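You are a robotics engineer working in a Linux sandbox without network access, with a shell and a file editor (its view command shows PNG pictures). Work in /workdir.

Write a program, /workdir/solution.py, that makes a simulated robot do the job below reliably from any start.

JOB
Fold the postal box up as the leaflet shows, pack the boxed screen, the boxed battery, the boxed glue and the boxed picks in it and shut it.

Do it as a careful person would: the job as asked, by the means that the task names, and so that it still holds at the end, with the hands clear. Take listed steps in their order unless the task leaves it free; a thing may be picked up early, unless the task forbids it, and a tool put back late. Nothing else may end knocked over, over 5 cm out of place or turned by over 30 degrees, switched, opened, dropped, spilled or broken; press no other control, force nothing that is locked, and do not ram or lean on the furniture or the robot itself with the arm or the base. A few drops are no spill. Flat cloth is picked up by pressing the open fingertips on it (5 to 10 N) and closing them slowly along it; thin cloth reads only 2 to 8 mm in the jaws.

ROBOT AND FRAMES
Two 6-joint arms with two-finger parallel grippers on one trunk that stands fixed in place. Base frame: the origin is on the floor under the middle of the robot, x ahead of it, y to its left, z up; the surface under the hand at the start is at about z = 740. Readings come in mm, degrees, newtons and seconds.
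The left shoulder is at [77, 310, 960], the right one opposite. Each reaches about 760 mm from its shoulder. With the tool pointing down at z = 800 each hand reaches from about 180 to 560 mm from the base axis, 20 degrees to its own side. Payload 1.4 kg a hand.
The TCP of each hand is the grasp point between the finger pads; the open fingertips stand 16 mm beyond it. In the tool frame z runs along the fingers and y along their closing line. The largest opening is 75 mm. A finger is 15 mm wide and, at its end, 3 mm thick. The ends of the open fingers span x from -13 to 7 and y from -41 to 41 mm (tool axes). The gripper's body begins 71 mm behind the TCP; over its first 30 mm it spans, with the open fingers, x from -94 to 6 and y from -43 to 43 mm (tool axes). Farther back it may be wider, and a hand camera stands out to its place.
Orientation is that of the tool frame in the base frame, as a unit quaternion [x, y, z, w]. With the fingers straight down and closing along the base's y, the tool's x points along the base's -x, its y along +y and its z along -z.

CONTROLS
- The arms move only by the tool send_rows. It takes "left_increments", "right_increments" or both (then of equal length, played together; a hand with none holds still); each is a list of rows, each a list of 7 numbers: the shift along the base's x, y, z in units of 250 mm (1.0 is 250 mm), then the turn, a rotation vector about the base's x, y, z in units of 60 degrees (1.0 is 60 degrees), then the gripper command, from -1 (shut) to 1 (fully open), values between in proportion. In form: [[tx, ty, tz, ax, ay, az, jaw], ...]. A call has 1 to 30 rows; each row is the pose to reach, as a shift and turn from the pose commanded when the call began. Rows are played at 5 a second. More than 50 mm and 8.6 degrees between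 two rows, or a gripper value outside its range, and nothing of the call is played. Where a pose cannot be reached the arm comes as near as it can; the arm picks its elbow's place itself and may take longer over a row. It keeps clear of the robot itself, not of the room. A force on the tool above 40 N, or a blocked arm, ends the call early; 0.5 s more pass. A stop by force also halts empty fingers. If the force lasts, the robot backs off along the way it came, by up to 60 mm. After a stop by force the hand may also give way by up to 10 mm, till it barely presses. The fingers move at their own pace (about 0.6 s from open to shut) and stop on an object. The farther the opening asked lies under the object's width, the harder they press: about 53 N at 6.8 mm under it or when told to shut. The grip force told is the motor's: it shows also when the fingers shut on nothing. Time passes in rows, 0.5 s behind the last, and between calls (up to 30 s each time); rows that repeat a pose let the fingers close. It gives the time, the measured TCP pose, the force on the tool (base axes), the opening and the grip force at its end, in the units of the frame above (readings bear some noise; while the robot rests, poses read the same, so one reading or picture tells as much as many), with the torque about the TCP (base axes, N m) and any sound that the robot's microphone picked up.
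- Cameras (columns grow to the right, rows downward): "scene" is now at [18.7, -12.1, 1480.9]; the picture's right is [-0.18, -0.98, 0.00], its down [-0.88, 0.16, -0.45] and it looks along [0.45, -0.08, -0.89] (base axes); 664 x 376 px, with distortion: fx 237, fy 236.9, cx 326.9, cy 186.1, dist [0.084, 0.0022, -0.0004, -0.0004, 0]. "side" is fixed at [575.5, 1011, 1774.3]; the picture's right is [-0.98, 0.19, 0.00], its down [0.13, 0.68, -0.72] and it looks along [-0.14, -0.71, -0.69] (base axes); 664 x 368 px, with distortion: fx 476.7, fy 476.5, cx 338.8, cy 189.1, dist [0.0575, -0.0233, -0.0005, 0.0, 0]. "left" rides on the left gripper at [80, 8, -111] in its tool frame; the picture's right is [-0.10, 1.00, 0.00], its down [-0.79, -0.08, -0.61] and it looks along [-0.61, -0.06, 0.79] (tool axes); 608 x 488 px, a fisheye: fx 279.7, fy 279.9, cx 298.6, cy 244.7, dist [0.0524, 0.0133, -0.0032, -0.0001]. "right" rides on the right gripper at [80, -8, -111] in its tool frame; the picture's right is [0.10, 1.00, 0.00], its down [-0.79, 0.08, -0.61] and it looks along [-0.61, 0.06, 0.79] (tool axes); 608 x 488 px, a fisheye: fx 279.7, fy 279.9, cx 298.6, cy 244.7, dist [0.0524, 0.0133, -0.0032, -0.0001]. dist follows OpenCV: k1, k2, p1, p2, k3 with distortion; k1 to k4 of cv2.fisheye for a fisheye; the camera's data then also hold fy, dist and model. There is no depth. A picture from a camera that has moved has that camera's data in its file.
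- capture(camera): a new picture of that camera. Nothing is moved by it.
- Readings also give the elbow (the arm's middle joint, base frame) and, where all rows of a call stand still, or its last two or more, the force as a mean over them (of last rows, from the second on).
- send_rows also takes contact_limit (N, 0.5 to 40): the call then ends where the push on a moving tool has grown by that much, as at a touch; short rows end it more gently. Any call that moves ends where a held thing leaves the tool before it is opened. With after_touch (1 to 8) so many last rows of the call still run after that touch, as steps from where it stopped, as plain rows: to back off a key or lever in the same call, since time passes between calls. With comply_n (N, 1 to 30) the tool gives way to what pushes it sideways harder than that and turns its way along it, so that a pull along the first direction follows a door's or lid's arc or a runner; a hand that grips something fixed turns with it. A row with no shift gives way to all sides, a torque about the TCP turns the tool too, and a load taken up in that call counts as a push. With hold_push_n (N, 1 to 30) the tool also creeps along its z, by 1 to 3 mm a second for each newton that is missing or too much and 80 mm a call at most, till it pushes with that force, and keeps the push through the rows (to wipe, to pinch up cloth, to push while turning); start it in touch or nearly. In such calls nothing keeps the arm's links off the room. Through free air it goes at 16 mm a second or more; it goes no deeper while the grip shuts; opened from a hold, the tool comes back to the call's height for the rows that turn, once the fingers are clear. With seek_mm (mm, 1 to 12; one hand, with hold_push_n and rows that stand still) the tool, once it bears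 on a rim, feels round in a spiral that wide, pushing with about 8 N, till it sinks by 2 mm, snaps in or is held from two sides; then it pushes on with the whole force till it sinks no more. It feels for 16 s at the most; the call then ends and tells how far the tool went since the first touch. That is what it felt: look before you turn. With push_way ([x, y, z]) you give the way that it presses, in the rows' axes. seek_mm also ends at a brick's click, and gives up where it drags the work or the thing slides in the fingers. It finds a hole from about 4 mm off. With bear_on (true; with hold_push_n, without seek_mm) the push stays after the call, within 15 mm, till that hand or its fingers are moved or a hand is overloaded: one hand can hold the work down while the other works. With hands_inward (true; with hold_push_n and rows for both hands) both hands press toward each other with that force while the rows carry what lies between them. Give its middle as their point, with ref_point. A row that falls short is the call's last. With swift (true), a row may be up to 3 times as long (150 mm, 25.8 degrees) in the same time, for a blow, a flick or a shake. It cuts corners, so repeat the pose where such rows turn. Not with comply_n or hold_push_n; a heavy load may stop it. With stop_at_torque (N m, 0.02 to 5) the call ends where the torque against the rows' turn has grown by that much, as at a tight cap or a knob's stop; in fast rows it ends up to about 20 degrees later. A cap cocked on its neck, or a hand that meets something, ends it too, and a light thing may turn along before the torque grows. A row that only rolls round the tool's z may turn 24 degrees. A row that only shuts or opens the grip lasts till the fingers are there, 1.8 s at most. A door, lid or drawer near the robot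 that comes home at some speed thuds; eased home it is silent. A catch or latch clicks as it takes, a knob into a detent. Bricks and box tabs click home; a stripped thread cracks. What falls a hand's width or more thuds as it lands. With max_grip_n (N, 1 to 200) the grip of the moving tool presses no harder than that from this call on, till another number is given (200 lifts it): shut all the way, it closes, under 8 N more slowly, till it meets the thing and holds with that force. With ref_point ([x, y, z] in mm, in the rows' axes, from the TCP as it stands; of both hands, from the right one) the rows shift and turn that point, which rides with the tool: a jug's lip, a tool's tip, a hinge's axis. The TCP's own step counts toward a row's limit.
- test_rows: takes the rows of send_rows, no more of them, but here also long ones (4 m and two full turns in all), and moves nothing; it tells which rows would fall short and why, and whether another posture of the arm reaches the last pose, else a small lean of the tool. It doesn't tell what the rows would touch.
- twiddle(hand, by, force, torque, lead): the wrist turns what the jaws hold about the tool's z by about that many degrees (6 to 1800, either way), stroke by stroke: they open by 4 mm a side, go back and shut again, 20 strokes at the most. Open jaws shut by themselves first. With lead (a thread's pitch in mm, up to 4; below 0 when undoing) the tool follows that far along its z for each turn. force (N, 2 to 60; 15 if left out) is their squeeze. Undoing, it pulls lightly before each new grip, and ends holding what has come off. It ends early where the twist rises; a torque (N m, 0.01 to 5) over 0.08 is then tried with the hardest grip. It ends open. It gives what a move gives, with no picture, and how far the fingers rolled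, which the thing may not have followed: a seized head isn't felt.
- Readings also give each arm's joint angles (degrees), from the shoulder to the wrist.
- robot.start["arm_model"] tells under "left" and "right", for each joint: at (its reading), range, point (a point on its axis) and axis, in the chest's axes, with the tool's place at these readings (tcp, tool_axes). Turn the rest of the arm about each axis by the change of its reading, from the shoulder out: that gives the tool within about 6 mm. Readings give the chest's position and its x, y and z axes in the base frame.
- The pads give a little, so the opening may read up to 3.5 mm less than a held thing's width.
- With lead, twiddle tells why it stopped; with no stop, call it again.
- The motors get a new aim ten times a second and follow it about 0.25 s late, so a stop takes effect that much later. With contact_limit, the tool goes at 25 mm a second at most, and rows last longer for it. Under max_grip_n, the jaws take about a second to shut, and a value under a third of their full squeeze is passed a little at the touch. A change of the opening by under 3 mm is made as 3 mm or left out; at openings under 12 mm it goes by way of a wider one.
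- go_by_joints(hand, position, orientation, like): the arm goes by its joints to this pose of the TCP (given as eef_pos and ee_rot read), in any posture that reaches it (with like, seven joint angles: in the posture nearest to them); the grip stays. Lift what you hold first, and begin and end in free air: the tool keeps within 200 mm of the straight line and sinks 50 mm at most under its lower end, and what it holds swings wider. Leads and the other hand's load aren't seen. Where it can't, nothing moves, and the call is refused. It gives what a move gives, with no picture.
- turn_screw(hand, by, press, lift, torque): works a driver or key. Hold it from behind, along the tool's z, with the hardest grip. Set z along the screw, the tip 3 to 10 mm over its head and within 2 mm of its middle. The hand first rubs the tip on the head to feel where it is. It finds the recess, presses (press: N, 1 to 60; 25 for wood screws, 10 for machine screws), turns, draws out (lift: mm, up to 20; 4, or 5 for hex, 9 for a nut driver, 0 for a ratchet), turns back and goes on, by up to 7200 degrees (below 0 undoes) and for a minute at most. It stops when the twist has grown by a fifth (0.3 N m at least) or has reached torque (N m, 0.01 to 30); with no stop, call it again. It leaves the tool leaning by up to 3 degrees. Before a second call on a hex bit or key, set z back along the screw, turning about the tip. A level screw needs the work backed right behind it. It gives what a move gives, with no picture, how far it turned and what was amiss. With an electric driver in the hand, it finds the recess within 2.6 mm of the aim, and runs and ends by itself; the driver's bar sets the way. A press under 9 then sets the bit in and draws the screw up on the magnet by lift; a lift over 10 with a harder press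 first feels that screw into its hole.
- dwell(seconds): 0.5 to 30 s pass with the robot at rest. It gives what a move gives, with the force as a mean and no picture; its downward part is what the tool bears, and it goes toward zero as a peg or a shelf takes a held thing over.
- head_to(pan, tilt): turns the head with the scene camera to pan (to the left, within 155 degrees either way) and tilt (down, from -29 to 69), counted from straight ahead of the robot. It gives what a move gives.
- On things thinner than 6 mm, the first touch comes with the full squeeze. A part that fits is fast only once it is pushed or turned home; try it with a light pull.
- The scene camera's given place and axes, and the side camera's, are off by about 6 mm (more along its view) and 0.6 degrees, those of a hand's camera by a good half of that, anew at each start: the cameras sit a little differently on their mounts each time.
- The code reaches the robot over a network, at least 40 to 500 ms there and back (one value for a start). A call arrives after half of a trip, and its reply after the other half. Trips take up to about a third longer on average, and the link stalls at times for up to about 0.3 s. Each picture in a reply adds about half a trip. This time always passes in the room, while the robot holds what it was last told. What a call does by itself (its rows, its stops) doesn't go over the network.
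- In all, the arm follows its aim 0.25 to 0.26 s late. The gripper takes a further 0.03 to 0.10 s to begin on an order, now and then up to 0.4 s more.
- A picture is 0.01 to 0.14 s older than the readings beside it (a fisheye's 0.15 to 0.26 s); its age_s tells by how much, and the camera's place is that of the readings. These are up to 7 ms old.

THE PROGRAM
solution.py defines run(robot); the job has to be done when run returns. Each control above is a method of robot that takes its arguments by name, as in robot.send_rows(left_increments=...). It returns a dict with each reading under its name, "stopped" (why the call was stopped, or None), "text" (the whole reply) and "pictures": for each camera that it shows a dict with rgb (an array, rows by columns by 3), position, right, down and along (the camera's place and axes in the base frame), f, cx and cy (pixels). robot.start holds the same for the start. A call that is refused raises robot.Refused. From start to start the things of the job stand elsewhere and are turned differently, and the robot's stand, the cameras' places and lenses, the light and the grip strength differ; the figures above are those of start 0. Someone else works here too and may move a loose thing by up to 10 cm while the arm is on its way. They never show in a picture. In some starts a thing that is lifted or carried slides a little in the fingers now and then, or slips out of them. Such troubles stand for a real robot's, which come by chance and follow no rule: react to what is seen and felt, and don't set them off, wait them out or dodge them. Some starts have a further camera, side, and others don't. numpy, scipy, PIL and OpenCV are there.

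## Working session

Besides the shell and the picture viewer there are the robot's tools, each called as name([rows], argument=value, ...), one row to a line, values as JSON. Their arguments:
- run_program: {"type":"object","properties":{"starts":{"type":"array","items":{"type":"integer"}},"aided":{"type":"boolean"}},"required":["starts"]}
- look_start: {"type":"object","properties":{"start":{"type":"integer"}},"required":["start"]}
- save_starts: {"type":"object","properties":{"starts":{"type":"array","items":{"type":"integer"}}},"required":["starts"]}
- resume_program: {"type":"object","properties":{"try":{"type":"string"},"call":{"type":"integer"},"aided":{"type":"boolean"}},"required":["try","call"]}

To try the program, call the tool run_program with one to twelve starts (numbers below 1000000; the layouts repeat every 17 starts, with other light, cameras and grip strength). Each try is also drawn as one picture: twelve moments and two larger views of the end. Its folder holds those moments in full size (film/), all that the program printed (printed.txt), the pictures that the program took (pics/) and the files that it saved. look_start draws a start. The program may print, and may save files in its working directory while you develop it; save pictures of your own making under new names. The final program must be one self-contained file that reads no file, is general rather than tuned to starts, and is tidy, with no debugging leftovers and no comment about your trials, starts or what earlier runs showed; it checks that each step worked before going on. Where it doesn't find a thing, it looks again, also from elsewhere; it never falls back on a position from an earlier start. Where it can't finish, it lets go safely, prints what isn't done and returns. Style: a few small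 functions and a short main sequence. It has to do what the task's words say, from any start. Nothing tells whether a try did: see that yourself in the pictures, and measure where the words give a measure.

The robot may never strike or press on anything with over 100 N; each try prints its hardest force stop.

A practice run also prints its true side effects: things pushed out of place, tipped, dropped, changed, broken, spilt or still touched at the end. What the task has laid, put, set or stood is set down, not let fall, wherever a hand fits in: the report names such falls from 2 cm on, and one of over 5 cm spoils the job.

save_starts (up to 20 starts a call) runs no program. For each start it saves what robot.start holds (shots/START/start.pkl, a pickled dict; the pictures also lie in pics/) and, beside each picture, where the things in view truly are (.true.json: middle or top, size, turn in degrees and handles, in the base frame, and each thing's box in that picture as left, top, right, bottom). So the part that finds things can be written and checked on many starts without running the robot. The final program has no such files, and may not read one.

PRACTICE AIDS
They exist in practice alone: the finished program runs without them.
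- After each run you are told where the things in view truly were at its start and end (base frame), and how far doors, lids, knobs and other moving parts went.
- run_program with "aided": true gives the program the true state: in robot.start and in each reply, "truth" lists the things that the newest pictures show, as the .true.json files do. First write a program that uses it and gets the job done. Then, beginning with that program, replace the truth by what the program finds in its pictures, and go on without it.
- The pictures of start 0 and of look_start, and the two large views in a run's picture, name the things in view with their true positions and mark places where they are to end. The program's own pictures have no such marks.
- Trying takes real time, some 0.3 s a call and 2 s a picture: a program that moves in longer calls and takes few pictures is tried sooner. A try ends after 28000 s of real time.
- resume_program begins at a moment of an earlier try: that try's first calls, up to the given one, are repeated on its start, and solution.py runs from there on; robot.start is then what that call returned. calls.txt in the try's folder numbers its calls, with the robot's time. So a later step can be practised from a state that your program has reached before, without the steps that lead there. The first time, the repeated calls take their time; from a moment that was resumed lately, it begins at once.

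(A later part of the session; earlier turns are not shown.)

```bash
cd /workdir/dev; cat p_blank.py p_box.py p_see.py p_item.py
```

```text
# ---------------------------------------------------------------- finding the blank

CARD = 3.0
# half of the flat blank's outline in its own frame: x across, y toward the lid, origin in the floor's middle
OUTLINE = np.array([
    (0, -182.5), (37, -182.5), (37, -185.5), (69, -185.5), (69, -182.5), (96, -182.5), (99.2, -129), (101, -129),
    (103, -138), (138, -138), (147.7, -119), (148.2, -79), (150, -79), (150, 78), (148.2, 78), (148.2, 115.5),
    (138.4, 134), (103, 134), (99, 135.5), (110, 140), (120.7, 150.2), (130, 164.5), (138.1, 182), (138.1, 262),
    (99, 276.8), (97, 283), (93.6, 283), (81.3, 324), (0, 324)])


def placed(points, spot):
    """Points of the box's frame in the base frame; spot is the floor's x, y and turn."""
    return points @ rot(Z * spot[2]).T + vec(spot[0], spot[1], TABLE)


def outline_samples(step=6.0):
    points, normals = [], []
    for a, b in zip(OUTLINE, OUTLINE[1:]):
        length = np.linalg.norm(b - a)
        t = (b - a) / length
        for d in np.arange(3, length - 2.9, step) if length > 10 else []:
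            for s in (1, -1):
                points.append([s * (a[0] + t[0] * d), a[1] + t[1] * d, CARD])
                normals.append([s * t[1], -t[0], 0])
    return np.array(points), np.array(normals)


def edge_profiles(view, points, normals, tangents, reach, camera=None):
    """The drop in brightness along a line across each edge: the lines' pixels, their ways and the drops."""
    uv = view.project(points, camera)
    along = view.project(points + tangents, camera) - uv
    n = along[:, ::-1] * [-1, 1] / np.linalg.norm(along, axis=1)[:, None]
    n *= np.sign(((view.project(points + normals, camera) - uv) * n).sum(1))[:, None]
    line = (uv[:, None] + np.arange(-reach - 1, reach + 1.01, 0.5)[:, None] * n[:, None]).astype(np.float32)
    profile = cv2.remap(view.blue, line[..., 0], line[..., 1], cv2.INTER_LINEAR, borderValue=np.nan)
    return line[:, 1:-1], n, (profile[:, :-2] - profile[:, 2:]) / (profile[:, 1:-1] + 30)


def find_edges(*where):
    """Where the card's bright face ends near each outline point: the points found, their pixels and normals."""
    line, n, drop = edge_profiles(*where)
    drop = np.nan_to_num(drop)
    i, k = np.arange(len(n)), drop[:, 1:-1].argmax(1) + 1
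    a, b, c = drop[i, k - 1], drop[i, k], drop[i, k + 1]
    ok = (b > 0.03) & (a > 0) & (c > 0) & (b >= a) & (b >= c)
    shift = 0.25 * (a - c) / np.minimum(a - 2 * b + c, -1e-9)
    return ok, (line[i, k] + shift[:, None] * n)[ok], n[ok]


def match_outline(view, spot, reaches):
    """Fit the camera's place to the flat blank at spot; return the outline points seen, their pixels and normals."""
    points, normals = outline_samples()
    world, facing, x = placed(points, spot), normals @ rot(Z * spot[2]).T, np.zeros(6)
    camera = lambda x: (view.place + x[:3], rot(x[3:]) @ view.axes)
    for reach in reaches:
        ok, uv, n = find_edges(view, world, facing, np.cross(facing, Z), reach, camera(x))
        miss = lambda x: ((view.project(world[ok], camera(x)) - uv) * n).sum(1)
        x = least_squares(lambda x: np.r_[miss(x), x[:3] / 30, x[3:] / 6], x, loss='cauchy', f_scale=reach / 5).x
    good = np.abs(miss(x)) < 1.0
    return points[ok][good], uv[good], n[good]


def fit_spot(view, spot):
    points, uv, n = match_outline(view, spot, (6, 4, 3, 2))
    return least_squares(lambda s: ((view.project(placed(points, s)) - uv) * n).sum(1), spot).x


def find_fingertips(views):
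    """Pixels of the two fingertips in pictures that one camera took with its fingers open."""
    grey = np.max([v.rgb.astype(np.float32).mean(2) for v in views], 0)
    found = []
    for u0, v0 in ((226, 210), (372, 210)):
        patch = cv2.resize(grey[v0 - 30:v0 + 25, u0 - 28:u0 + 28], None, fx=4, fy=4, interpolation=cv2.INTER_CUBIC)
        labels = cv2.connectedComponents((patch < np.percentile(patch, [4, 55]).mean()).astype(np.uint8))[1]
        v, u = np.nonzero(labels == np.bincount(labels[-1][labels[-1] > 0], minlength=1).argmax())
        found.append((u0 - 28.4 + u[v <= v.min() + 8].mean() / 4, v0 - 30.5 + v.min() / 4))
    return np.array(found)


def calibrate(rig, spot, views):
    """Fit the errors of both arms and of the scene camera, and the blank's spot, to pictures of the blank."""
    opened = [[v for v in views if v.arm is arm and v.width > 70] for arm in rig.arms]
    tips = [(vs[0], find_fingertips(vs)) for vs in opened]
    x = prior = np.r_[Arm.PRIOR, Arm.PRIOR, np.zeros(6), spot]
    spread = np.r_[Arm.SPREAD, Arm.SPREAD, [7.0] * 3, [0.6] * 3, 30, 30, 10]
    share = {rig.left: slice(0, 21), rig.right: slice(21, 42), None: slice(42, 48)}
    camera = functools.cache(lambda view, errors: view.camera(np.array(errors)))

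    def edge_misses(x, view, points, uv, n):
        return ((view.project(placed(points, x[48:]), camera(view, tuple(x[share[view.arm]]))) - uv) * n).sum(1)

    def misses(x):
        out = [(x - prior) / spread]
        out += [edge_misses(x, *s) * w * np.sqrt((10 if s[0].arm else 60) / len(s[1])) for s, w in zip(seen, trust)]
        for v, uv in tips:
            p, R = v.arm.true_pose(v.motors, v.joints, x[share[v.arm]])
            ends = p + np.array([[5.5, -38.8, 0], [5.5, 38.8, 0]]) @ R.T
            out.append((v.project(ends, v.camera(x[share[v.arm]])) - uv).ravel() / 0.7)
        return np.concatenate(out)

    for reaches in ((26, 16, 8, 4, 3), (8, 4, 3), (4, 3)):
        seen = [(v, *match_outline(v, x[48:], reaches if v.arm else (5, 3, 2))) for v in views]
        seen = [s for s in seen if len(s[1]) > 50]
        trust = np.ones(len(seen))
        for _ in range(3):
            x = least_squares(misses, x, x_scale=spread, max_nfev=4).x
            scatter = np.array([np.sqrt(np.mean(edge_misses(x, *s) ** 2)) for s in seen])
            trust = 1 / np.sqrt(1 + (scatter / 1.5) ** 4)
        rig.left.errors, rig.right.errors, rig.scene_errors = x[:21], x[21:42], x[42:48]
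        for v in views:
            v.place, v.axes = v.camera(x[share[v.arm]])
    return x[48:], scatter


def tool(heading, lean=0.0, toward=0.0):
    """Fingers down with the hand's camera looking along heading, then leaned so that they point toward a heading."""
    return rot(lean * vec(sin(toward), -cos(toward), 0)) @ rot(Z * heading) @ DOWN


def parked(arm):
    return vec(270, 470 * arm.side, 990), tool(20 * arm.side)


def survey(rig, arm, spot):
    """Pictures of the blank by one hand's camera from several postures."""
    s, views = arm.side, []
    x = np.clip(spot[0] - 30, 330, 400)
    for dx, y, z, heading, lean, toward, opening in (
            (-80, 230, 900, -50, 10, -50, 75), (0, 60, 850, -130, 30, -40, 75), (60, -60, 840, -140, 15, -60, 75),
            (70, -40, 830, -30, 15, -20, 0), (-30, -60, 820, 40, 20, -90, 0), (-30, 70, 820, -10, 12, 170, 0),
            (-110, 60, 830, 0, 20, 0, 0), (90, 170, 840, -110, 20, -110, 75)):
        rig.move({arm: [(vec(x + dx, y * s, z), tool(heading * s, lean, toward * s), opening)]}, rest=2)
        views.append(rig.look(arm))
    rig.move({arm: [(vec(300, 300 * s, 950), tool(0)), parked(arm)]})
    return views


def find_blank(rig):
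    """Find the flat blank, and calibrate the arms on it; again if it was moved meanwhile."""
    rig.move({arm: [parked(arm)] for arm in rig.arms})
    for tilt in (60, 54, 66, 60):
        rig.take(rig.robot.head_to(pan=0, tilt=tilt))
        scene = rig.look()
        score, box = search(scene, Box(vec(400, 0, 0)), range(0, 360, 4))
        log('search', score, box.spot)
        if score < 0.4:
            continue
        spot = fit_spot(scene, box.spot)
        views = [scene] + survey(rig, rig.left, spot) + survey(rig, rig.right, spot)
        scene = rig.look()
        moved = fit_spot(scene, search(scene, box, range(-40, 41, 4))[1].spot) - spot
        log('moved', moved)
        if np.abs(np.r_[moved[:2], 3 * wrap(moved[2])]).max() > 3:
            continue
        spot, scatter = calibrate(rig, spot, views)
        for arm in rig.arms:
            arm.white = card_tint([v for v in views if v.arm is arm], spot)
        log('blank', spot, len(scatter), scatter, (rig.left.white * 100).round(), (rig.right.white * 100).round())
        return spot
    raise Halt('the postal box is not to be found')


# ---------------------------------------------------------------- the box

def panels():
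    """Each panel's parent, its outward way, its crease's distance from the floor's middle and its outline, lying flat."""
    whole = lambda half: [(-u, v) for u, v in half[::-1]] + half
    found = {'floor': (None, None, 0, whole([(101.3, -81.3), (101.3, 81.3)])),
             'front': ('floor', -Y, 81.3, whole([(101, -81.3), (101, -129)])),
             'top': ('front', -Y, 129, whole([(99.2, -129), (99, -136)])),
             'inner': ('top', -Y, 136, whole([(99, -136), (96, -182.5)])),
             'back': ('floor', Y, 81.3, whole([(101, 81.3), (101, 130)])),
             'lid': ('back', Y, 130, whole([(97, 130), (97, 283)])),
             'flap': ('lid', Y, 283, whole([(93.6, 283), (81.3, 324)]))}
    for s, name in ((-1, 'near '), (1, 'far ')):
        own = lambda shape: [(s * u, v) for u, v in shape]
        found[name + 'side'] = 'floor', s * X, 101.3, own([(101.3, -79), (150, -79), (150, 78), (101.3, 78)])
        found[name + 'front ear'] = name + 'side', -Y, 79, own([(103, -79), (103, -138), (138, -138), (147.7, -119), (148.2, -79)])
        found[name + 'back ear'] = name + 'side', Y, 78, own([(103, 78), (103, 134), (138.4, 134), (148.2, 115.5), (148.2, 78)])
        found[name + 'wing'] = 'lid', s * X, 97, own([(97, 135.5), (110, 140), (120.7, 150.2), (130, 164.5), (138.1, 182), (138.1, 262), (97, 277.5)])
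    return found


def borders(shape):
    """Starts, ends and outward normals of a convex outline's sides."""
    a = np.c_[shape, np.full(len(shape), CARD / 2)]
    b = np.roll(a, -1, 0)
    n = np.cross(b - a, Z) / np.linalg.norm(b - a, axis=1)[:, None]
    return a, b, n * np.sign(((a - a.mean(0)) * n).sum(1))[:, None]


def rim(name, step=5.0):
    """Points along a flat panel's outline, their outward normals, and whether they lie on a cut edge."""
    points, normals = [], []
    for a, b, n in zip(*BORDERS[name]):
        length = np.linalg.norm(b - a)
        for d in np.arange(3, length - 2.9, step):
            points.append(a + (b - a) * d / length)
            normals.append(n)
    points, normals = np.array(points), np.array(normals)
    joined = [other for other in PANELS if PANELS[other][0] == name or other == PANELS[name][0]]
    return points, normals, ~np.any([covers(other, points + normals) for other in joined], 0)


def covers(name, points):
    a, _, n = BORDERS[name]
    return (points @ n.T <= (a * n).sum(1)).all(1)


PANELS = panels()
BORDERS = {name: borders(PANELS[name][3]) for name in PANELS}
RIMS = {name: rim(name) for name in PANELS}


class Box:
    """Where the box lies and how it is folded. Its frame has u away from the robot, v toward the lid and z up."""

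    def __init__(self, spot):
        self.side = 1 if abs(spot[2]) > 90 else -1
        self.origin = vec(spot[0], spot[1], TABLE)
        self.axes = rot(Z * (spot[2] + 90 * (1 + self.side))) * [1, -self.side, 1]
        self.angles = dict.fromkeys(PANELS, 0.0)

    def at(self, p):
        return self.origin + np.asarray(p, float) @ self.axes.T

    def pose(self, p, R):
        """A hand's pose in the box's frame as one in the base frame."""
        return self.at(p), self.axes @ R * [1, -self.side, 1]

    def local(self, p):
        return (p - self.origin) @ self.axes

    @property
    def turn(self):
        return angle(self.axes[1, 0], self.axes[0, 0])

    @property
    def spot(self):
        return vec(*self.origin[:2], self.turn + 90 * (1 + self.side))

    def folding(self, name):
        """Turn and shift that take a panel from the flat blank to its place in the box's frame."""
        parent, out, distance, _ = PANELS[name]
        if not parent:
            return np.eye(3), np.zeros(3)
        R, t = self.folding(parent)
        Q, crease = rot(np.cross(out, Z) * self.angles[name]), out * distance + Z * CARD / 2
        return R @ Q, t + R @ (crease - Q @ crease)

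    def on(self, name, p):
        R, t = self.folding(name)
        return np.asarray(p, float) @ R.T + t

    def changed(self, shift=(0, 0, 0), turn=(0, 0, 0), angles=()):
        other = copy.copy(self)
        other.origin, other.axes = self.origin + shift, rot(turn) @ self.axes
        other.angles = {**self.angles, **dict(angles)}
        return other

    def nearest_card(self, eye, points):
        """How far short of each point the line of sight meets card; very negative if it never does."""
        depth = np.full(len(points), -1e6)
        for name in PANELS:
            R, t = self.folding(name)
            e, p = (eye - t) @ R, (points - t) @ R
            s = (CARD / 2 - e[2]) / (p[:, 2] - e[2] + 1e-9)
            hit = covers(name, e + s[:, None] * (p - e)) & (s > 0)
            depth[hit] = np.maximum(depth, (1 - s) * np.linalg.norm(p - e, axis=1))[hit]
        return depth

    def edges(self, eye, names=PANELS):
        """Where a bright face is seen to end: per panel, the flat points, the ways across and the ways along."""
        eye, found = self.local(eye), {}
        for name in names:
            (R, t), (points, normals, cut) = self.folding(name), RIMS[name]
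            rays = (eye - t) @ R - points
            rays /= np.linalg.norm(rays, axis=1)[:, None]
            facing = np.sign(rays[:, 2:]) * Z
            face = points + facing * CARD / 2
            probes = np.vstack([face - 2 * normals, face + 3 * normals, face + 9 * normals]) @ R.T + t
            inside, close, farther = self.nearest_card(eye, probes).reshape(3, -1)
            brown = cut & ((rays * normals).sum(1) > 0.3) & (close < -2)
            on_table = (np.maximum(close, farther) < -1e5) & (np.abs(rays[:, 2]) > 0.2)
            seen = (brown | on_table) & (inside < 1)
            if seen.any():
                found[name] = np.stack([face, np.where(brown[:, None], -facing, normals), np.cross(normals, Z)])[:, seen]
        return found

    def placed(self, edges):
        """Edges in the base frame."""
        parts = [np.empty((3, 0, 3))]
        for name, flat in edges.items():
            R, t = self.folding(name)
            parts.append(flat @ R.T + [[t], [0 * t], [0 * t]])
        points, across, along = np.concatenate(parts, 1) @ self.axes.T
        return self.origin + points, across, along


# ---------------------------------------------------------------- seeing the box

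def card_map(view, x, y):
    """The table from above: 1 where it is bright and bluer than the wood, else 0."""
    top = view.from_above(x, y, TABLE + CARD) + 1
    near = top[(x > 300) & (x < 600)].reshape(-1, 3)
    warmth = near[:, 0] / near[:, 2] * (near[:, 1] > np.median(near[:, 1]) * 0.7)
    wood = np.median(near[warmth > np.percentile(warmth, 60)], 0)
    tint = np.log(top[..., 2] / top[..., 0]) - np.log(wood[2] / wood[0])
    return (np.clip((tint - 0.1) / 0.15, 0, 1) * (top[..., 2] > wood[2])).astype(np.float32)


def search(view, box, turns, res=4.0):
    """How well the box's shape matches the scene at best, and the box shifted and turned to that place."""
    x, y = np.arange(-60, 900, res), np.arange(-640, 640, res)
    card, best = card_map(view, x, y), (-1, box)
    for turn in turns:
        turned, inside = box.changed(turn=Z * turn), np.zeros((151, 151), np.uint8)
        middle = turned.at(70 * Y)
        for name in PANELS:
            rays = turned.at(turned.on(name, BORDERS[name][0])) - view.place
            shape = view.place + rays * (TABLE + CARD - view.place[2]) / rays[:, 2:] - middle
            cv2.fillConvexPoly(inside, np.round(shape[:, 1::-1] / res + 75).astype(np.int32), 1)
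        rim = cv2.dilate(inside, np.ones((9, 9))) - inside
        score = cv2.matchTemplate(card, (inside / inside.sum() - rim / rim.sum()).astype(np.float32), cv2.TM_CCORR)
        i, j = np.unravel_index(score.argmax(), score.shape)
        if score[i, j] > best[0]:
            best = score[i, j], turned.changed(vec(x[i + 75], y[j + 75], TABLE) - middle)
    return best


def register(view, box, loose=(), reaches=(12, 7, 4, 3)):
    """Fit the box's pose and its loose creases to a picture; return the box and the share of its edges that fit."""
    spread = np.r_[8, 8, 1.2, 0.3, 0.3, 3, [12] * len(loose)]
    moved = lambda x: box.changed(x[:3], x[3:6], {name: box.angles[name] + a for name, a in zip(loose, x[6:])})
    x = np.zeros(len(spread))
    for reach in reaches:
        edges = moved(x).edges(view.place)
        ok, uv, n = find_edges(view, *moved(x).placed(edges), reach)
        if ok.sum() < 20:
            return box, 0.0
        miss = lambda x: ((view.project(moved(x).placed(edges)[0][ok]) - uv) * n).sum(1)
        soft = lambda d, scale: np.sign(d) * scale * np.sqrt(np.log1p((d / scale) ** 2))
        x = least_squares(lambda x: np.r_[soft(miss(x), reach / 4) * 0.3, x / spread], x, x_scale=spread, max_nfev=6).x
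    in_sight = np.isfinite(edge_profiles(view, *moved(x).placed(edges), 1)[2]).all(1)
    return moved(x), (np.abs(miss(x)) < 1.5).sum() / max(in_sight.sum(), 40)


def shapes(ranges):
    """Every combination of angles; ranges gives them for each crease, or for a tuple of creases that bend alike."""
    groups = [(names,) if isinstance(names, str) else names for names in ranges]
    return [{name: a for names, a in zip(groups, angles) for name in names} for angles in itertools.product(*ranges.values())]


def best_shape(view, box, choices):
    """Of some choices of angles, the one whose edges show best; those near the box's own are preferred."""
    carried = set(choices[0])
    for name in PANELS:
        if PANELS[name][0] in carried:
            carried.add(name)

    def score(angles):
        bent = box.changed(angles=angles)
        edges = bent.edges(view.place, sorted(carried))
        drop = edge_profiles(view, *bent.placed(edges), 1)[2] if edges else np.empty((0, 1))
        drop = drop[np.isfinite(drop).all(1)].max(1)
        surprise = max(abs(a - box.angles[name]) for name, a in angles.items())
        return np.clip(drop / 0.1, 0, 1).sum() / (len(drop) + 8) - min(0.003 * surprise, 0.1)

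    return max(choices, key=score)


def perceive(view, box, choices):
    """The box as a picture shows it, with the best of each list of choices, and the share of its edges that fit."""
    box = register(view, box)[0]
    for some in choices:
        box = box.changed(angles=best_shape(view, box, some))
    return register(view, box, [name for name in PANELS if box.angles[name]], (5, 3, 3))


# ---------------------------------------------------------------- seeing the four small boxes

# length, width and height; colour against the card's; place in the postal box as u, v and turn
Item = collections.namedtuple('Item', 'name hand size tint place')
ITEMS = (Item('screen', 'left', (132, 59, 18), (0.5, -0.38), (22, 38, 0)),
         Item('battery', 'left', (82, 52, 18), (-0.17, -0.04), (48, -27, 0)),
         Item('glue', 'right', (100, 24, 20), (0.17, -1.0), (-68, 5, 90)),
         Item('picks', 'right', (62, 45, 17), (-0.33, 0.4), (-24.5, -30, 90)))
OTHER_TINTS = ((0, 0.03), (0.11, -0.22), (0.2, -0.42))


def radius(item):
    return np.hypot(*item.size[:2]) / 2


def corners(item, spot):
    """An item's corners when it lies at spot, which holds its foot's x, y and z and its turn."""
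    signs = np.array([(a, b, c) for c in (0, 1) for a in (-0.5, 0.5) for b in (-0.5, 0.5)])
    return signs * item.size @ rot(Z * spot[3]).T + spot[:3]


def tints(view):
    logs = np.log(cv2.GaussianBlur(view.rgb.astype(np.float32), (0, 0), 1.0) + 1)
    return logs[..., ::2] - logs[..., 1:2]


def card_tint(views, spot):
    """The colour in which one camera shows the flat blank."""
    grid = placed(np.stack(np.broadcast_arrays(np.arange(-80, 80, 8.)[:, None], np.arange(-60, 260, 8.), CARD), -1), spot)
    seen = [v.sample(tints(v), grid)[(v.sample(v.blue, grid) > 60) & (v.sample(v.rgb, grid).max(2) < 245)] for v in views]
    return np.median(np.concatenate(seen), 0)


def item_mask(view, item):
    tint = tints(view) - view.arm.white
    known = np.array([item.tint, *OTHER_TINTS, *(other.tint for other in ITEMS if other is not item)], np.float32)
    mask = np.linalg.norm(tint[:, :, None] - known, axis=3).argmin(2) == 0
    green = view.rgb[..., 1]
    mask &= (green > 12) & (green < np.percentile(green, 85) * (0.55 if item.name == 'battery' else 9))
    mask = cv2.morphologyEx(mask.astype(np.float32), cv2.MORPH_OPEN, np.ones((2, 2)))
    return cv2.morphologyEx(mask, cv2.MORPH_CLOSE, np.ones((5, 5)))


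def find_item(view, item, near, half=130, res=0.7):
    """The best match for an item that rests at near's height: how many mm its outline is off, and its spot."""
    x, y = (c + np.arange(-half, half, res) for c in near[:2])
    top, eye = near[2] + item.size[2], view.place
    mask = view.sample(item_mask(view, item), np.stack(np.broadcast_arrays(x[:, None], y, top), -1)) > 0.5
    ways = np.stack([cos(np.arange(0, 360, 10)), sin(np.arange(0, 360, 10))])
    best = (np.inf, None)
    for contour in cv2.findContours(mask.astype(np.uint8), cv2.RETR_EXTERNAL, cv2.CHAIN_APPROX_SIMPLE)[0]:
        hull = (cv2.convexHull(contour)[:, 0, ::-1] * res + [x[0], y[0]]).astype(np.float32)
        if not 0.5 < cv2.contourArea(hull) / item.size[0] / item.size[1] < 2.5:
            continue

        def misses(s):
            c = corners(item, vec(s[0], s[1], near[2], s[2])) - eye
            c[:4, 2] += s[4]
            outline = (eye + c * (top - eye[2]) / c[:, 2:])[:, :2]
            return np.r_[(outline @ ways).max(0) + s[3] - (hull @ ways).max(0), s[3], s[4] / 15]

        middle, sides, turn = cv2.minAreaRect(hull)
        first = [*middle, turn + 90 * (sides[0] < sides[1]), 0, 5]
        fit = least_squares(misses, first, loss='soft_l1', bounds=([-np.inf] * 4 + [0], [np.inf] * 4 + [item.size[2]]))
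        miss = np.sqrt(np.mean(fit.fun ** 2))
        if miss < best[0]:
            best = miss, vec(*fit.x[:2], near[2], fit.x[2])
    return best
```

```bash
cd /workdir/dev; cat p_pack.py p_main.py full.py build.py; cat e34.py; ls
```

```text
# ---------------------------------------------------------------- moving things

def slide(rig, paths, press):
    """Draw something flat over the table under the shut fingertips; paths holds each arm's points and its turn."""
    poses = {arm: [(p - low_corner(Q), Q) for p in points for Q in [arm.eased(p, R)]] for arm, (points, R) in paths.items()}
    pull = {arm: 0.55 * press * d / max(np.linalg.norm(d), 5) for arm, (points, _) in paths.items() for d in [points[-1] - points[0]]}
    for arm, ((p, R), *_) in poses.items():
        rig.travel(arm, (p + 15 * Z, R, 0), 80, max_grip_n=40, rest=2)
    rig.follow({arm: [way[0], arm.pressing(*way[0], -press * Z)] for arm, way in poses.items()}, step=8)
    for first in (1, -1, -1):
        rig.follow({arm: [arm.pressing(*pose, pull[arm] - press * Z) for pose in way[first:]] for arm, way in poses.items()}, step=12)
        lag = {arm: (way[-1][0] - arm.pose[0]) * [1, 1, 0] for arm, way in poses.items()}
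        log(f'[{rig.robot.n}] slide', *[f'{arm.hand} way {(way[-1][0] - way[0][0])[:2]} lag {way[-1][0] - arm.pose[0]} F {arm.force}' for arm, way in poses.items()])
        if np.abs(list(lag.values())).max() < 3:
            break
        pull = {arm: pull[arm] + 0.2 * lag[arm].clip(-10, 10) for arm in poses}
    ends = {arm: (way[-1][0] - lag[arm], way[-1][1]) for arm, way in poses.items()}
    rig.follow({arm: [arm.pressing(p, R, -press * Z), (p, R), (p + 20 * Z, R)] for arm, (p, R) in ends.items()}, step=8)


def patch(item, spot, room=True):
    """The rectangle that an item takes up, with or without room for the fingers."""
    return tuple(spot[:2]), (item.size[0] + 12 * room, item.size[1] + 28 * room), spot[3]


def swept(blanks):
    """The rectangles that the blank passes over on its way through spots, and that the hands need at the last."""
    sizes = [(305, 515)] * (len(blanks) - 2) + [(350, 550), (150, 710)]
    return [(tuple(placed(70 * Y, b)[:2]), size, b[2]) for b, size in zip([*blanks[1:], blanks[-1]], sizes)]


def overlaps(rectangle, others):
    return any(cv2.rotatedRectangleIntersection(rectangle, other)[0] for other in others)


def peer(rig, arm, p, distance, height):
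    """Bring a hand's camera to look at a point."""
    heading = arm.bearing(p)
    poses = [(p - R @ vec(30, 0, distance), R) for R in (tool(heading, lean, heading) for lean in range(0, 61, 4))]
    rig.travel(arm, (*max(poses, key=lambda pose: min(arm.margin(*pose), 12)), 75), height, rest=3)


def grips(arm, item, spots):
    """Hand poses that hold an item the same way at each of its spots, or None."""
    for lean in (0, 6, 12, 18, 24, -6, -12, -18):
        poses = []
        for s in spots:
            turns = [tool(h, lean, h) for h in (s[3], s[3] + 180)]
            options = [(s[:3] + (item.size[2] - 11) * Z - low_corner(R) * Z, R) for R in turns]
            poses.append(max(options, key=lambda o: min(arm.margin(*o), arm.margin(o[0] + 55 * Z, o[1]))))
        if all(arm.margin(p + z * Z, R) > 6 for p, R in poses for z in (0, 55)):
            return poses


class Packer:
    """Finds the items, keeps them out of the way and puts them into the box."""

    def __init__(self, job):
        self.job, self.rig, self.spots = job, job.rig, {}

    def arm_for(self, item):
        return self.rig.left if self.spots[item][1] > 0 else self.rig.right

    def others(self, item):
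        return [patch(other, spot) for other, spot in self.spots.items() if other is not item]

    def scan(self, wanted):
        """Look over the table from above till the wanted items are found."""
        wanted = list(wanted)
        for arm in self.rig.arms:
            for x, y in ((380, 380), (620, 380), (450, 560), (300, 500), (560, 220), (340, 150), (420, 0)):
                if not any(item.hand == arm.hand for item in wanted):
                    break
                near = vec(x, y * arm.side, TABLE)
                peer(self.rig, arm, near, 250, self.job.headroom)
                view = self.rig.look(arm)
                for item in list(wanted):
                    miss, spot = find_item(view, item, near, 300, 1.5)
                    report_item(self, 'scan', item, miss, spot)
                    if miss < 3:
                        self.spots[item] = spot
                        wanted.remove(item)
        if wanted:
            raise Halt(f'the boxed {wanted[0].name} is not to be found')

    def sight(self, arm, item):
        """Look for an item from where the hand is, else from farther off; return how far it is from where it was."""
        near = self.spots[item]
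        miss, spot = find_item(self.rig.look(arm), item, near, 190)
        report_item(self, 'close', item, miss, spot)
        if miss < 2.5:
            self.spots[item] = spot
            return np.linalg.norm((spot - near)[:2]) + abs(wrap(2 * (spot[3] - near[3]))) / 2
        self.scan([item])
        return np.inf

    def draw_near(self, arm, item):
        """Slide an item that lies too far off toward the arm, past the others."""
        peer(self.rig, arm, self.spots[item][:3], 130, 70)
        if self.sight(arm, item) > 40:
            return
        spot, base = self.spots[item], arm.chain.points[0] * [1, 1, 0] + TABLE * Z
        taken = self.others(item) + [(tuple(self.job.box.at(70 * Y)[:2]), (260, 540), self.job.box.turn)]

        def cost(goal):
            path = np.linspace(spot, np.r_[goal, spot[3]], 12)
            return np.linalg.norm(goal - spot[:3]) + 100 * sum(overlaps(patch(item, s), taken) for s in path)

        goal = min((base + r * vec(cos(a), arm.side * sin(a), 0) for a in range(-6, 36, 3) for r in (450, 470, 490)), key=cost)
        ahead = 14 * unit(goal - spot[:3]) + item.size[2] * Z
        slide(self.rig, {arm: (np.linspace(spot[:3], goal, 6) + ahead, tool(arm.bearing(goal) + 80 * arm.side))}, 6)
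        self.spots[item] = np.r_[goal, spot[3]]

    def pick(self, arm, item, goal):
        """Grip an item so that it can be set down at goal; return the hand's poses here and there."""
        opening = min(item.size[1] + 24, 75)
        for _ in range(8):
            poses = grips(arm, item, [self.spots[item], goal])
            if not poses:
                self.draw_near(arm, item)
                continue
            self.rig.travel(arm, (poses[0][0] + 45 * Z, poses[0][1], opening), 60, rest=2)
            poses = self.sight(arm, item) < 25 and grips(arm, item, [self.spots[item], goal])
            if not poses:
                continue
            p, R = poses[0]
            self.rig.travel(arm, (p + 22 * Z, R), 0)
            self.rig.follow({arm: [(p, R)]}, step=8, rest=1)
            self.rig.follow({arm: [(p, R, 0)]}, rest=6, max_grip_n=14)
            log(f'[{self.rig.robot.n}] grip {item.name} w {arm.width} err', arm.pose[0] - p, 'lean', angle(np.hypot(*R[:2, 2]), -R[2, 2]).round())
            if -5 < arm.width - item.size[1] < 2.5:
                return poses
            self.let_go(arm, opening)
        raise Halt(f'the boxed {item.name} cannot be gripped')

    def let_go(self, arm, opening):
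        p, R = arm.pose
        self.rig.follow({arm: [(p, R, opening)] * 4 + [(p + 25 * Z, R), (p + 55 * Z, R)]}, step=10)

    def put(self, arm, item, p, R):
        self.rig.follow({arm: [(p + 25 * Z, R)]}, step=15, carrying=True)
        self.rig.follow({arm: [(p, R), arm.pressing(p, R, -2 * Z)]}, step=6, rest=1, carrying=True)
        log(f'[{self.rig.robot.n}] put {item.name} w {arm.width} err', arm.pose[0] - p, arm.force)
        self.let_go(arm, item.size[1] + 6)

    def free_spot(self, arm, item, taken):
        """A place out of the way, and as near the robot as may be, so that it leaves room for the next item."""
        for turn, x, y in itertools.product((0, 90), range(300, 600, 15), range(300, 525, 15)):
            spot = vec(x + item.size[turn // 90] / 2, y * arm.side, TABLE, turn)
            if not overlaps(patch(item, spot), taken + self.others(item)) and grips(arm, item, [spot]):
                return spot
        raise Halt(f'there is no room for the boxed {item.name}')

    @contextlib.contextmanager
    def carrying(self, arm, item, goal):
        """Pick an item up for the way to goal and look for it afterward; put it back if the way is barred."""
        (p, R), there = self.pick(arm, item, goal)
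        try:
            yield there
        except Slipped as trouble:
            log('slipped', trouble)
            self.spots[item] = np.r_[arm.pose[0][:2], TABLE, 0]
            self.let_go(arm, 75)
        except Halt:
            self.rig.travel(arm, (p + 28 * Z, R), self.job.headroom, carrying=True)
            self.put(arm, item, p, R)
            raise
        self.sight(arm, item)

    def make_room(self, taken):
        """Set aside the items that lie within the rectangles taken; return whether there were any."""
        self.scan([item for item in ITEMS if item not in self.spots])
        for moves in range(12):
            in_way = [item for item, spot in self.spots.items() if overlaps(patch(item, spot, False), taken)]
            if not in_way:
                return moves > 0
            item = min(in_way, key=lambda item: self.spots[item][0])
            arm = self.arm_for(item)
            goal = self.free_spot(arm, item, taken)
            self.job.clear(self.job.other(arm))
            with self.carrying(arm, item, goal) as (p, R):
                self.rig.travel(arm, (p + 28 * Z, R), 38, carrying=True)
                self.put(arm, item, p, R)
                self.spots[item] = goal
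        raise Halt('there is no room to fold the postal box')

    def centre(self):
        """Slide the box with both hands to where they reach all of it; return whether anything had to be moved."""
        job, moved = self.job, False
        for slack in range(6, 20, 2):
            spot, ends = job.box.spot, {job.front: -45, job.back: 265}
            off = vec(*(job.home - spot)[:2], wrap(job.home[2] - spot[2]))
            moved |= self.make_room(swept(np.linspace(spot, spot + off, 5)))
            shifts = np.array([placed(v * Y, job.home) - placed(v * Y, spot) for v in ends.values()])
            if (np.abs(shifts[:, :2]) <= ((7, 15), (15, 15))).all():
                return moved
            gain, paths, moved = 1.08 + slack / np.linalg.norm(shifts, axis=1).max(), {}, True
            for arm, v in ends.items():
                u = np.clip(345 - job.box.at(v * Y)[0], -55, 55)
                points = [placed(vec(-u * job.box.side, v, CARD), s) for s in np.linspace(spot, spot + gain * off, 5)]
                paths[arm] = np.array(points), tool(0, 22, -90 * arm.side)
                job.clear(arm)
            log('centre from', spot, 'off', off, 'shifts', shifts[:, :2].ravel())
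            slide(self.rig, paths, 9)
            job.box = job.box.changed(off * [1, 1, 0], Z * off[2])
            job.look(job.front, -60)
        raise Halt('the postal box cannot be slid within reach')

    def place_for(self, item):
        u, v, turn = item.place
        return np.r_[self.job.box.at((u, v, CARD)), self.job.box.turn + turn]

    def is_packed(self, item):
        off = self.spots[item] - self.place_for(item)
        return np.linalg.norm(off[:2]) < 12 and abs(wrap(2 * off[3])) < 20

    def pack(self, item):
        job, arm = self.job, self.arm_for(item)
        job.clear(job.other(arm))
        if arm is job.back:
            job.park(arm)
        with self.carrying(arm, item, self.place_for(item)) as (p, R):
            self.rig.travel(arm, (p + 75 * Z, arm.eased(p + 75 * Z, R)), job.headroom if arm is job.back else 75, rest=2, carrying=True)
            view = job.see(arm)
            if not view:
                raise Halt('the postal box is not where it was')
            miss, spot = find_item(view, item, arm.pose[0] - (item.size[2] - 11) * Z)
            report_item(self, f'held at {arm.pose[0]}', item, miss, spot)
            spot = spot if miss < 2.5 else np.r_[arm.pose[0], angle(R[1, 0], R[0, 0])]
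            goal = self.place_for(item)
            T = rot(Z * wrap(2 * (goal[3] - spot[3])) / 2)
            p, R = np.r_[(goal[:3] + T @ (arm.pose[0] - spot[:3]))[:2], p[2]], T @ R
            self.rig.follow({arm: [(p + 60 * Z, R)]}, step=15, carrying=True)
            self.put(arm, item, p, R)
            self.spots[item] = goal


# ---------------------------------------------------------------- the job

def plan(job, packer):
    """The steps in their order: what each is, how to tell that it is done, how to try it, and what to do before."""
    given, centre, nothing = functools.partial, packer.centre, lambda: False
    fold = lambda name: (f'fold the {name}', given(job.is_folded, name), given(job.fold, name), centre)
    turn = lambda ear: (f'turn the {ear}s in', given(job.ears_are_in, ear), given(job.turn_ears, ear), centre)
    pack = lambda item: (f'pack the boxed {item.name}', given(packer.is_packed, item), given(packer.pack, item), nothing)
    return [fold('far side'), fold('near side'), turn('front ear'), turn('back ear'),
            ('raise the front wall', job.front_is_up, job.raise_front, centre),
            ('lock the front wall', job.front_is_locked, job.lock_front, centre),
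            ('raise the back wall', lambda: job.lid_slope() > 30, job.raise_back, centre),
            ('lay the lid back', lambda: job.lid_slope() < 18, job.lay_back, nothing),
            fold('far wing'), fold('near wing'), fold('flap'),
            ('lift the lid', lambda: job.lid_slope() > 30, job.lift_lid, centre),
            *map(pack, ITEMS), ('shut the lid', job.is_shut, job.shut, nothing)]


def perform(job, done, attempt, prepare, tries=5):
    """Try a step until it is seen to be done."""
    trouble = 'it does not come out right'
    for k in range(tries + 1):
        try:
            if done() or prepare() and done():
                return
            if k < tries:
                attempt()
        except Halt as halt:
            trouble = halt
            log('HALT', halt, [f'{f.name}:{f.lineno}' for f in traceback.extract_tb(halt.__traceback__)[1:5]])
            job.back_off()
            job.find()
    raise Halt(trouble)
NOTES = False
def main(robot, state):
    if state:
        first, job, packer = state; rig = job.rig; rig.robot = robot
    else:
        rig = Rig(robot); first = 0
        job = Job(rig, find_blank(rig)); packer = Packer(job)
    if not state: packer.centre()
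    for k, (name, *step) in list(enumerate(plan(job, packer)))[first:]:
        mark(rig, f'{k}', (k, job, packer), name)
        if k == globals().get('UNTIL'): return
        perform(job, *step)
    for arm in rig.arms:
        job.park(arm)
    print('DONE', robot.last['t'])
#!/usr/bin/env python3
"""build.py exp.py [run_dir checkpoint_name] -> ../solution.py"""
import sys, base64, pickle, os
os.chdir('/workdir/dev')
parts = [p for p in open('PARTS').read().split()]
src = ''.join(open(p).read() for p in parts) + open('d_dev.py').read() + '\n' + open(sys.argv[1]).read()
ck = ''
if len(sys.argv) > 2:
    raw = open(f'/workdir/runs/{sys.argv[2]}/ck_{sys.argv[3]}.pkl', 'rb').read()
    ck = base64.b64encode(raw).decode(); print('resume try', sys.argv[2], 'call', pickle.loads(raw)[0])
src += f'\nCHECKPOINT = {ck!r}\n'
compile(src, 'solution.py', 'exec')
open('/workdir/solution.py', 'w').write(src)
open('/workdir/dev/lib.py', 'w').write(''.join(open(p).read() for p in parts) + open('d_dev.py').read())
NOTES = True
def main(robot, state):
    first, job, packer = state; rig = job.rig; rig.robot = robot
    self = job; arm = self.back
    self.look(arm, 240)
    under = self.lid_step(7, 1, 12)
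    start = under._replace(p=under.p + 36 * Y)
    with self.holding(self.front, -25, 10, 15, lean=30):
        self.travel(arm, start._replace(p=start.p + 15 * Z), 130)
        self.go(arm, start, under, step=5, rest=1)
        note(self, arm, 'under', [arm, None])
        for part in ((5, 12.5, 20), (27.5, 35), (42.5, 50), (57.5, 65), (72.5, 80), (87.5, 95), (102.5, 110)):
            self.go(arm, *[self.lid_step(s, 1) for s in part], step=10, rest=2)
            note(self, arm, f'slope {part[-1]} want {self.lid_step(part[-1], 1).p}', [arm, None])
PARTS
build.py
d_dev.py
dry.py
e30.py
e31.py
e32.py
e33.py
e34.py
ed.py
fit0.py
full.py
lg
lib.py
mont.py
off.py
old
p_arm.py
p_blank.py
p_box.py
p_item.py
p_job.py
p_kin.py
p_main.py
p_pack.py
p_see.py
sm
t1.py
t2.py
t3.py
t4.py
t5.py
t6.py
t7.py
tuck_ok.py
vw.py
```

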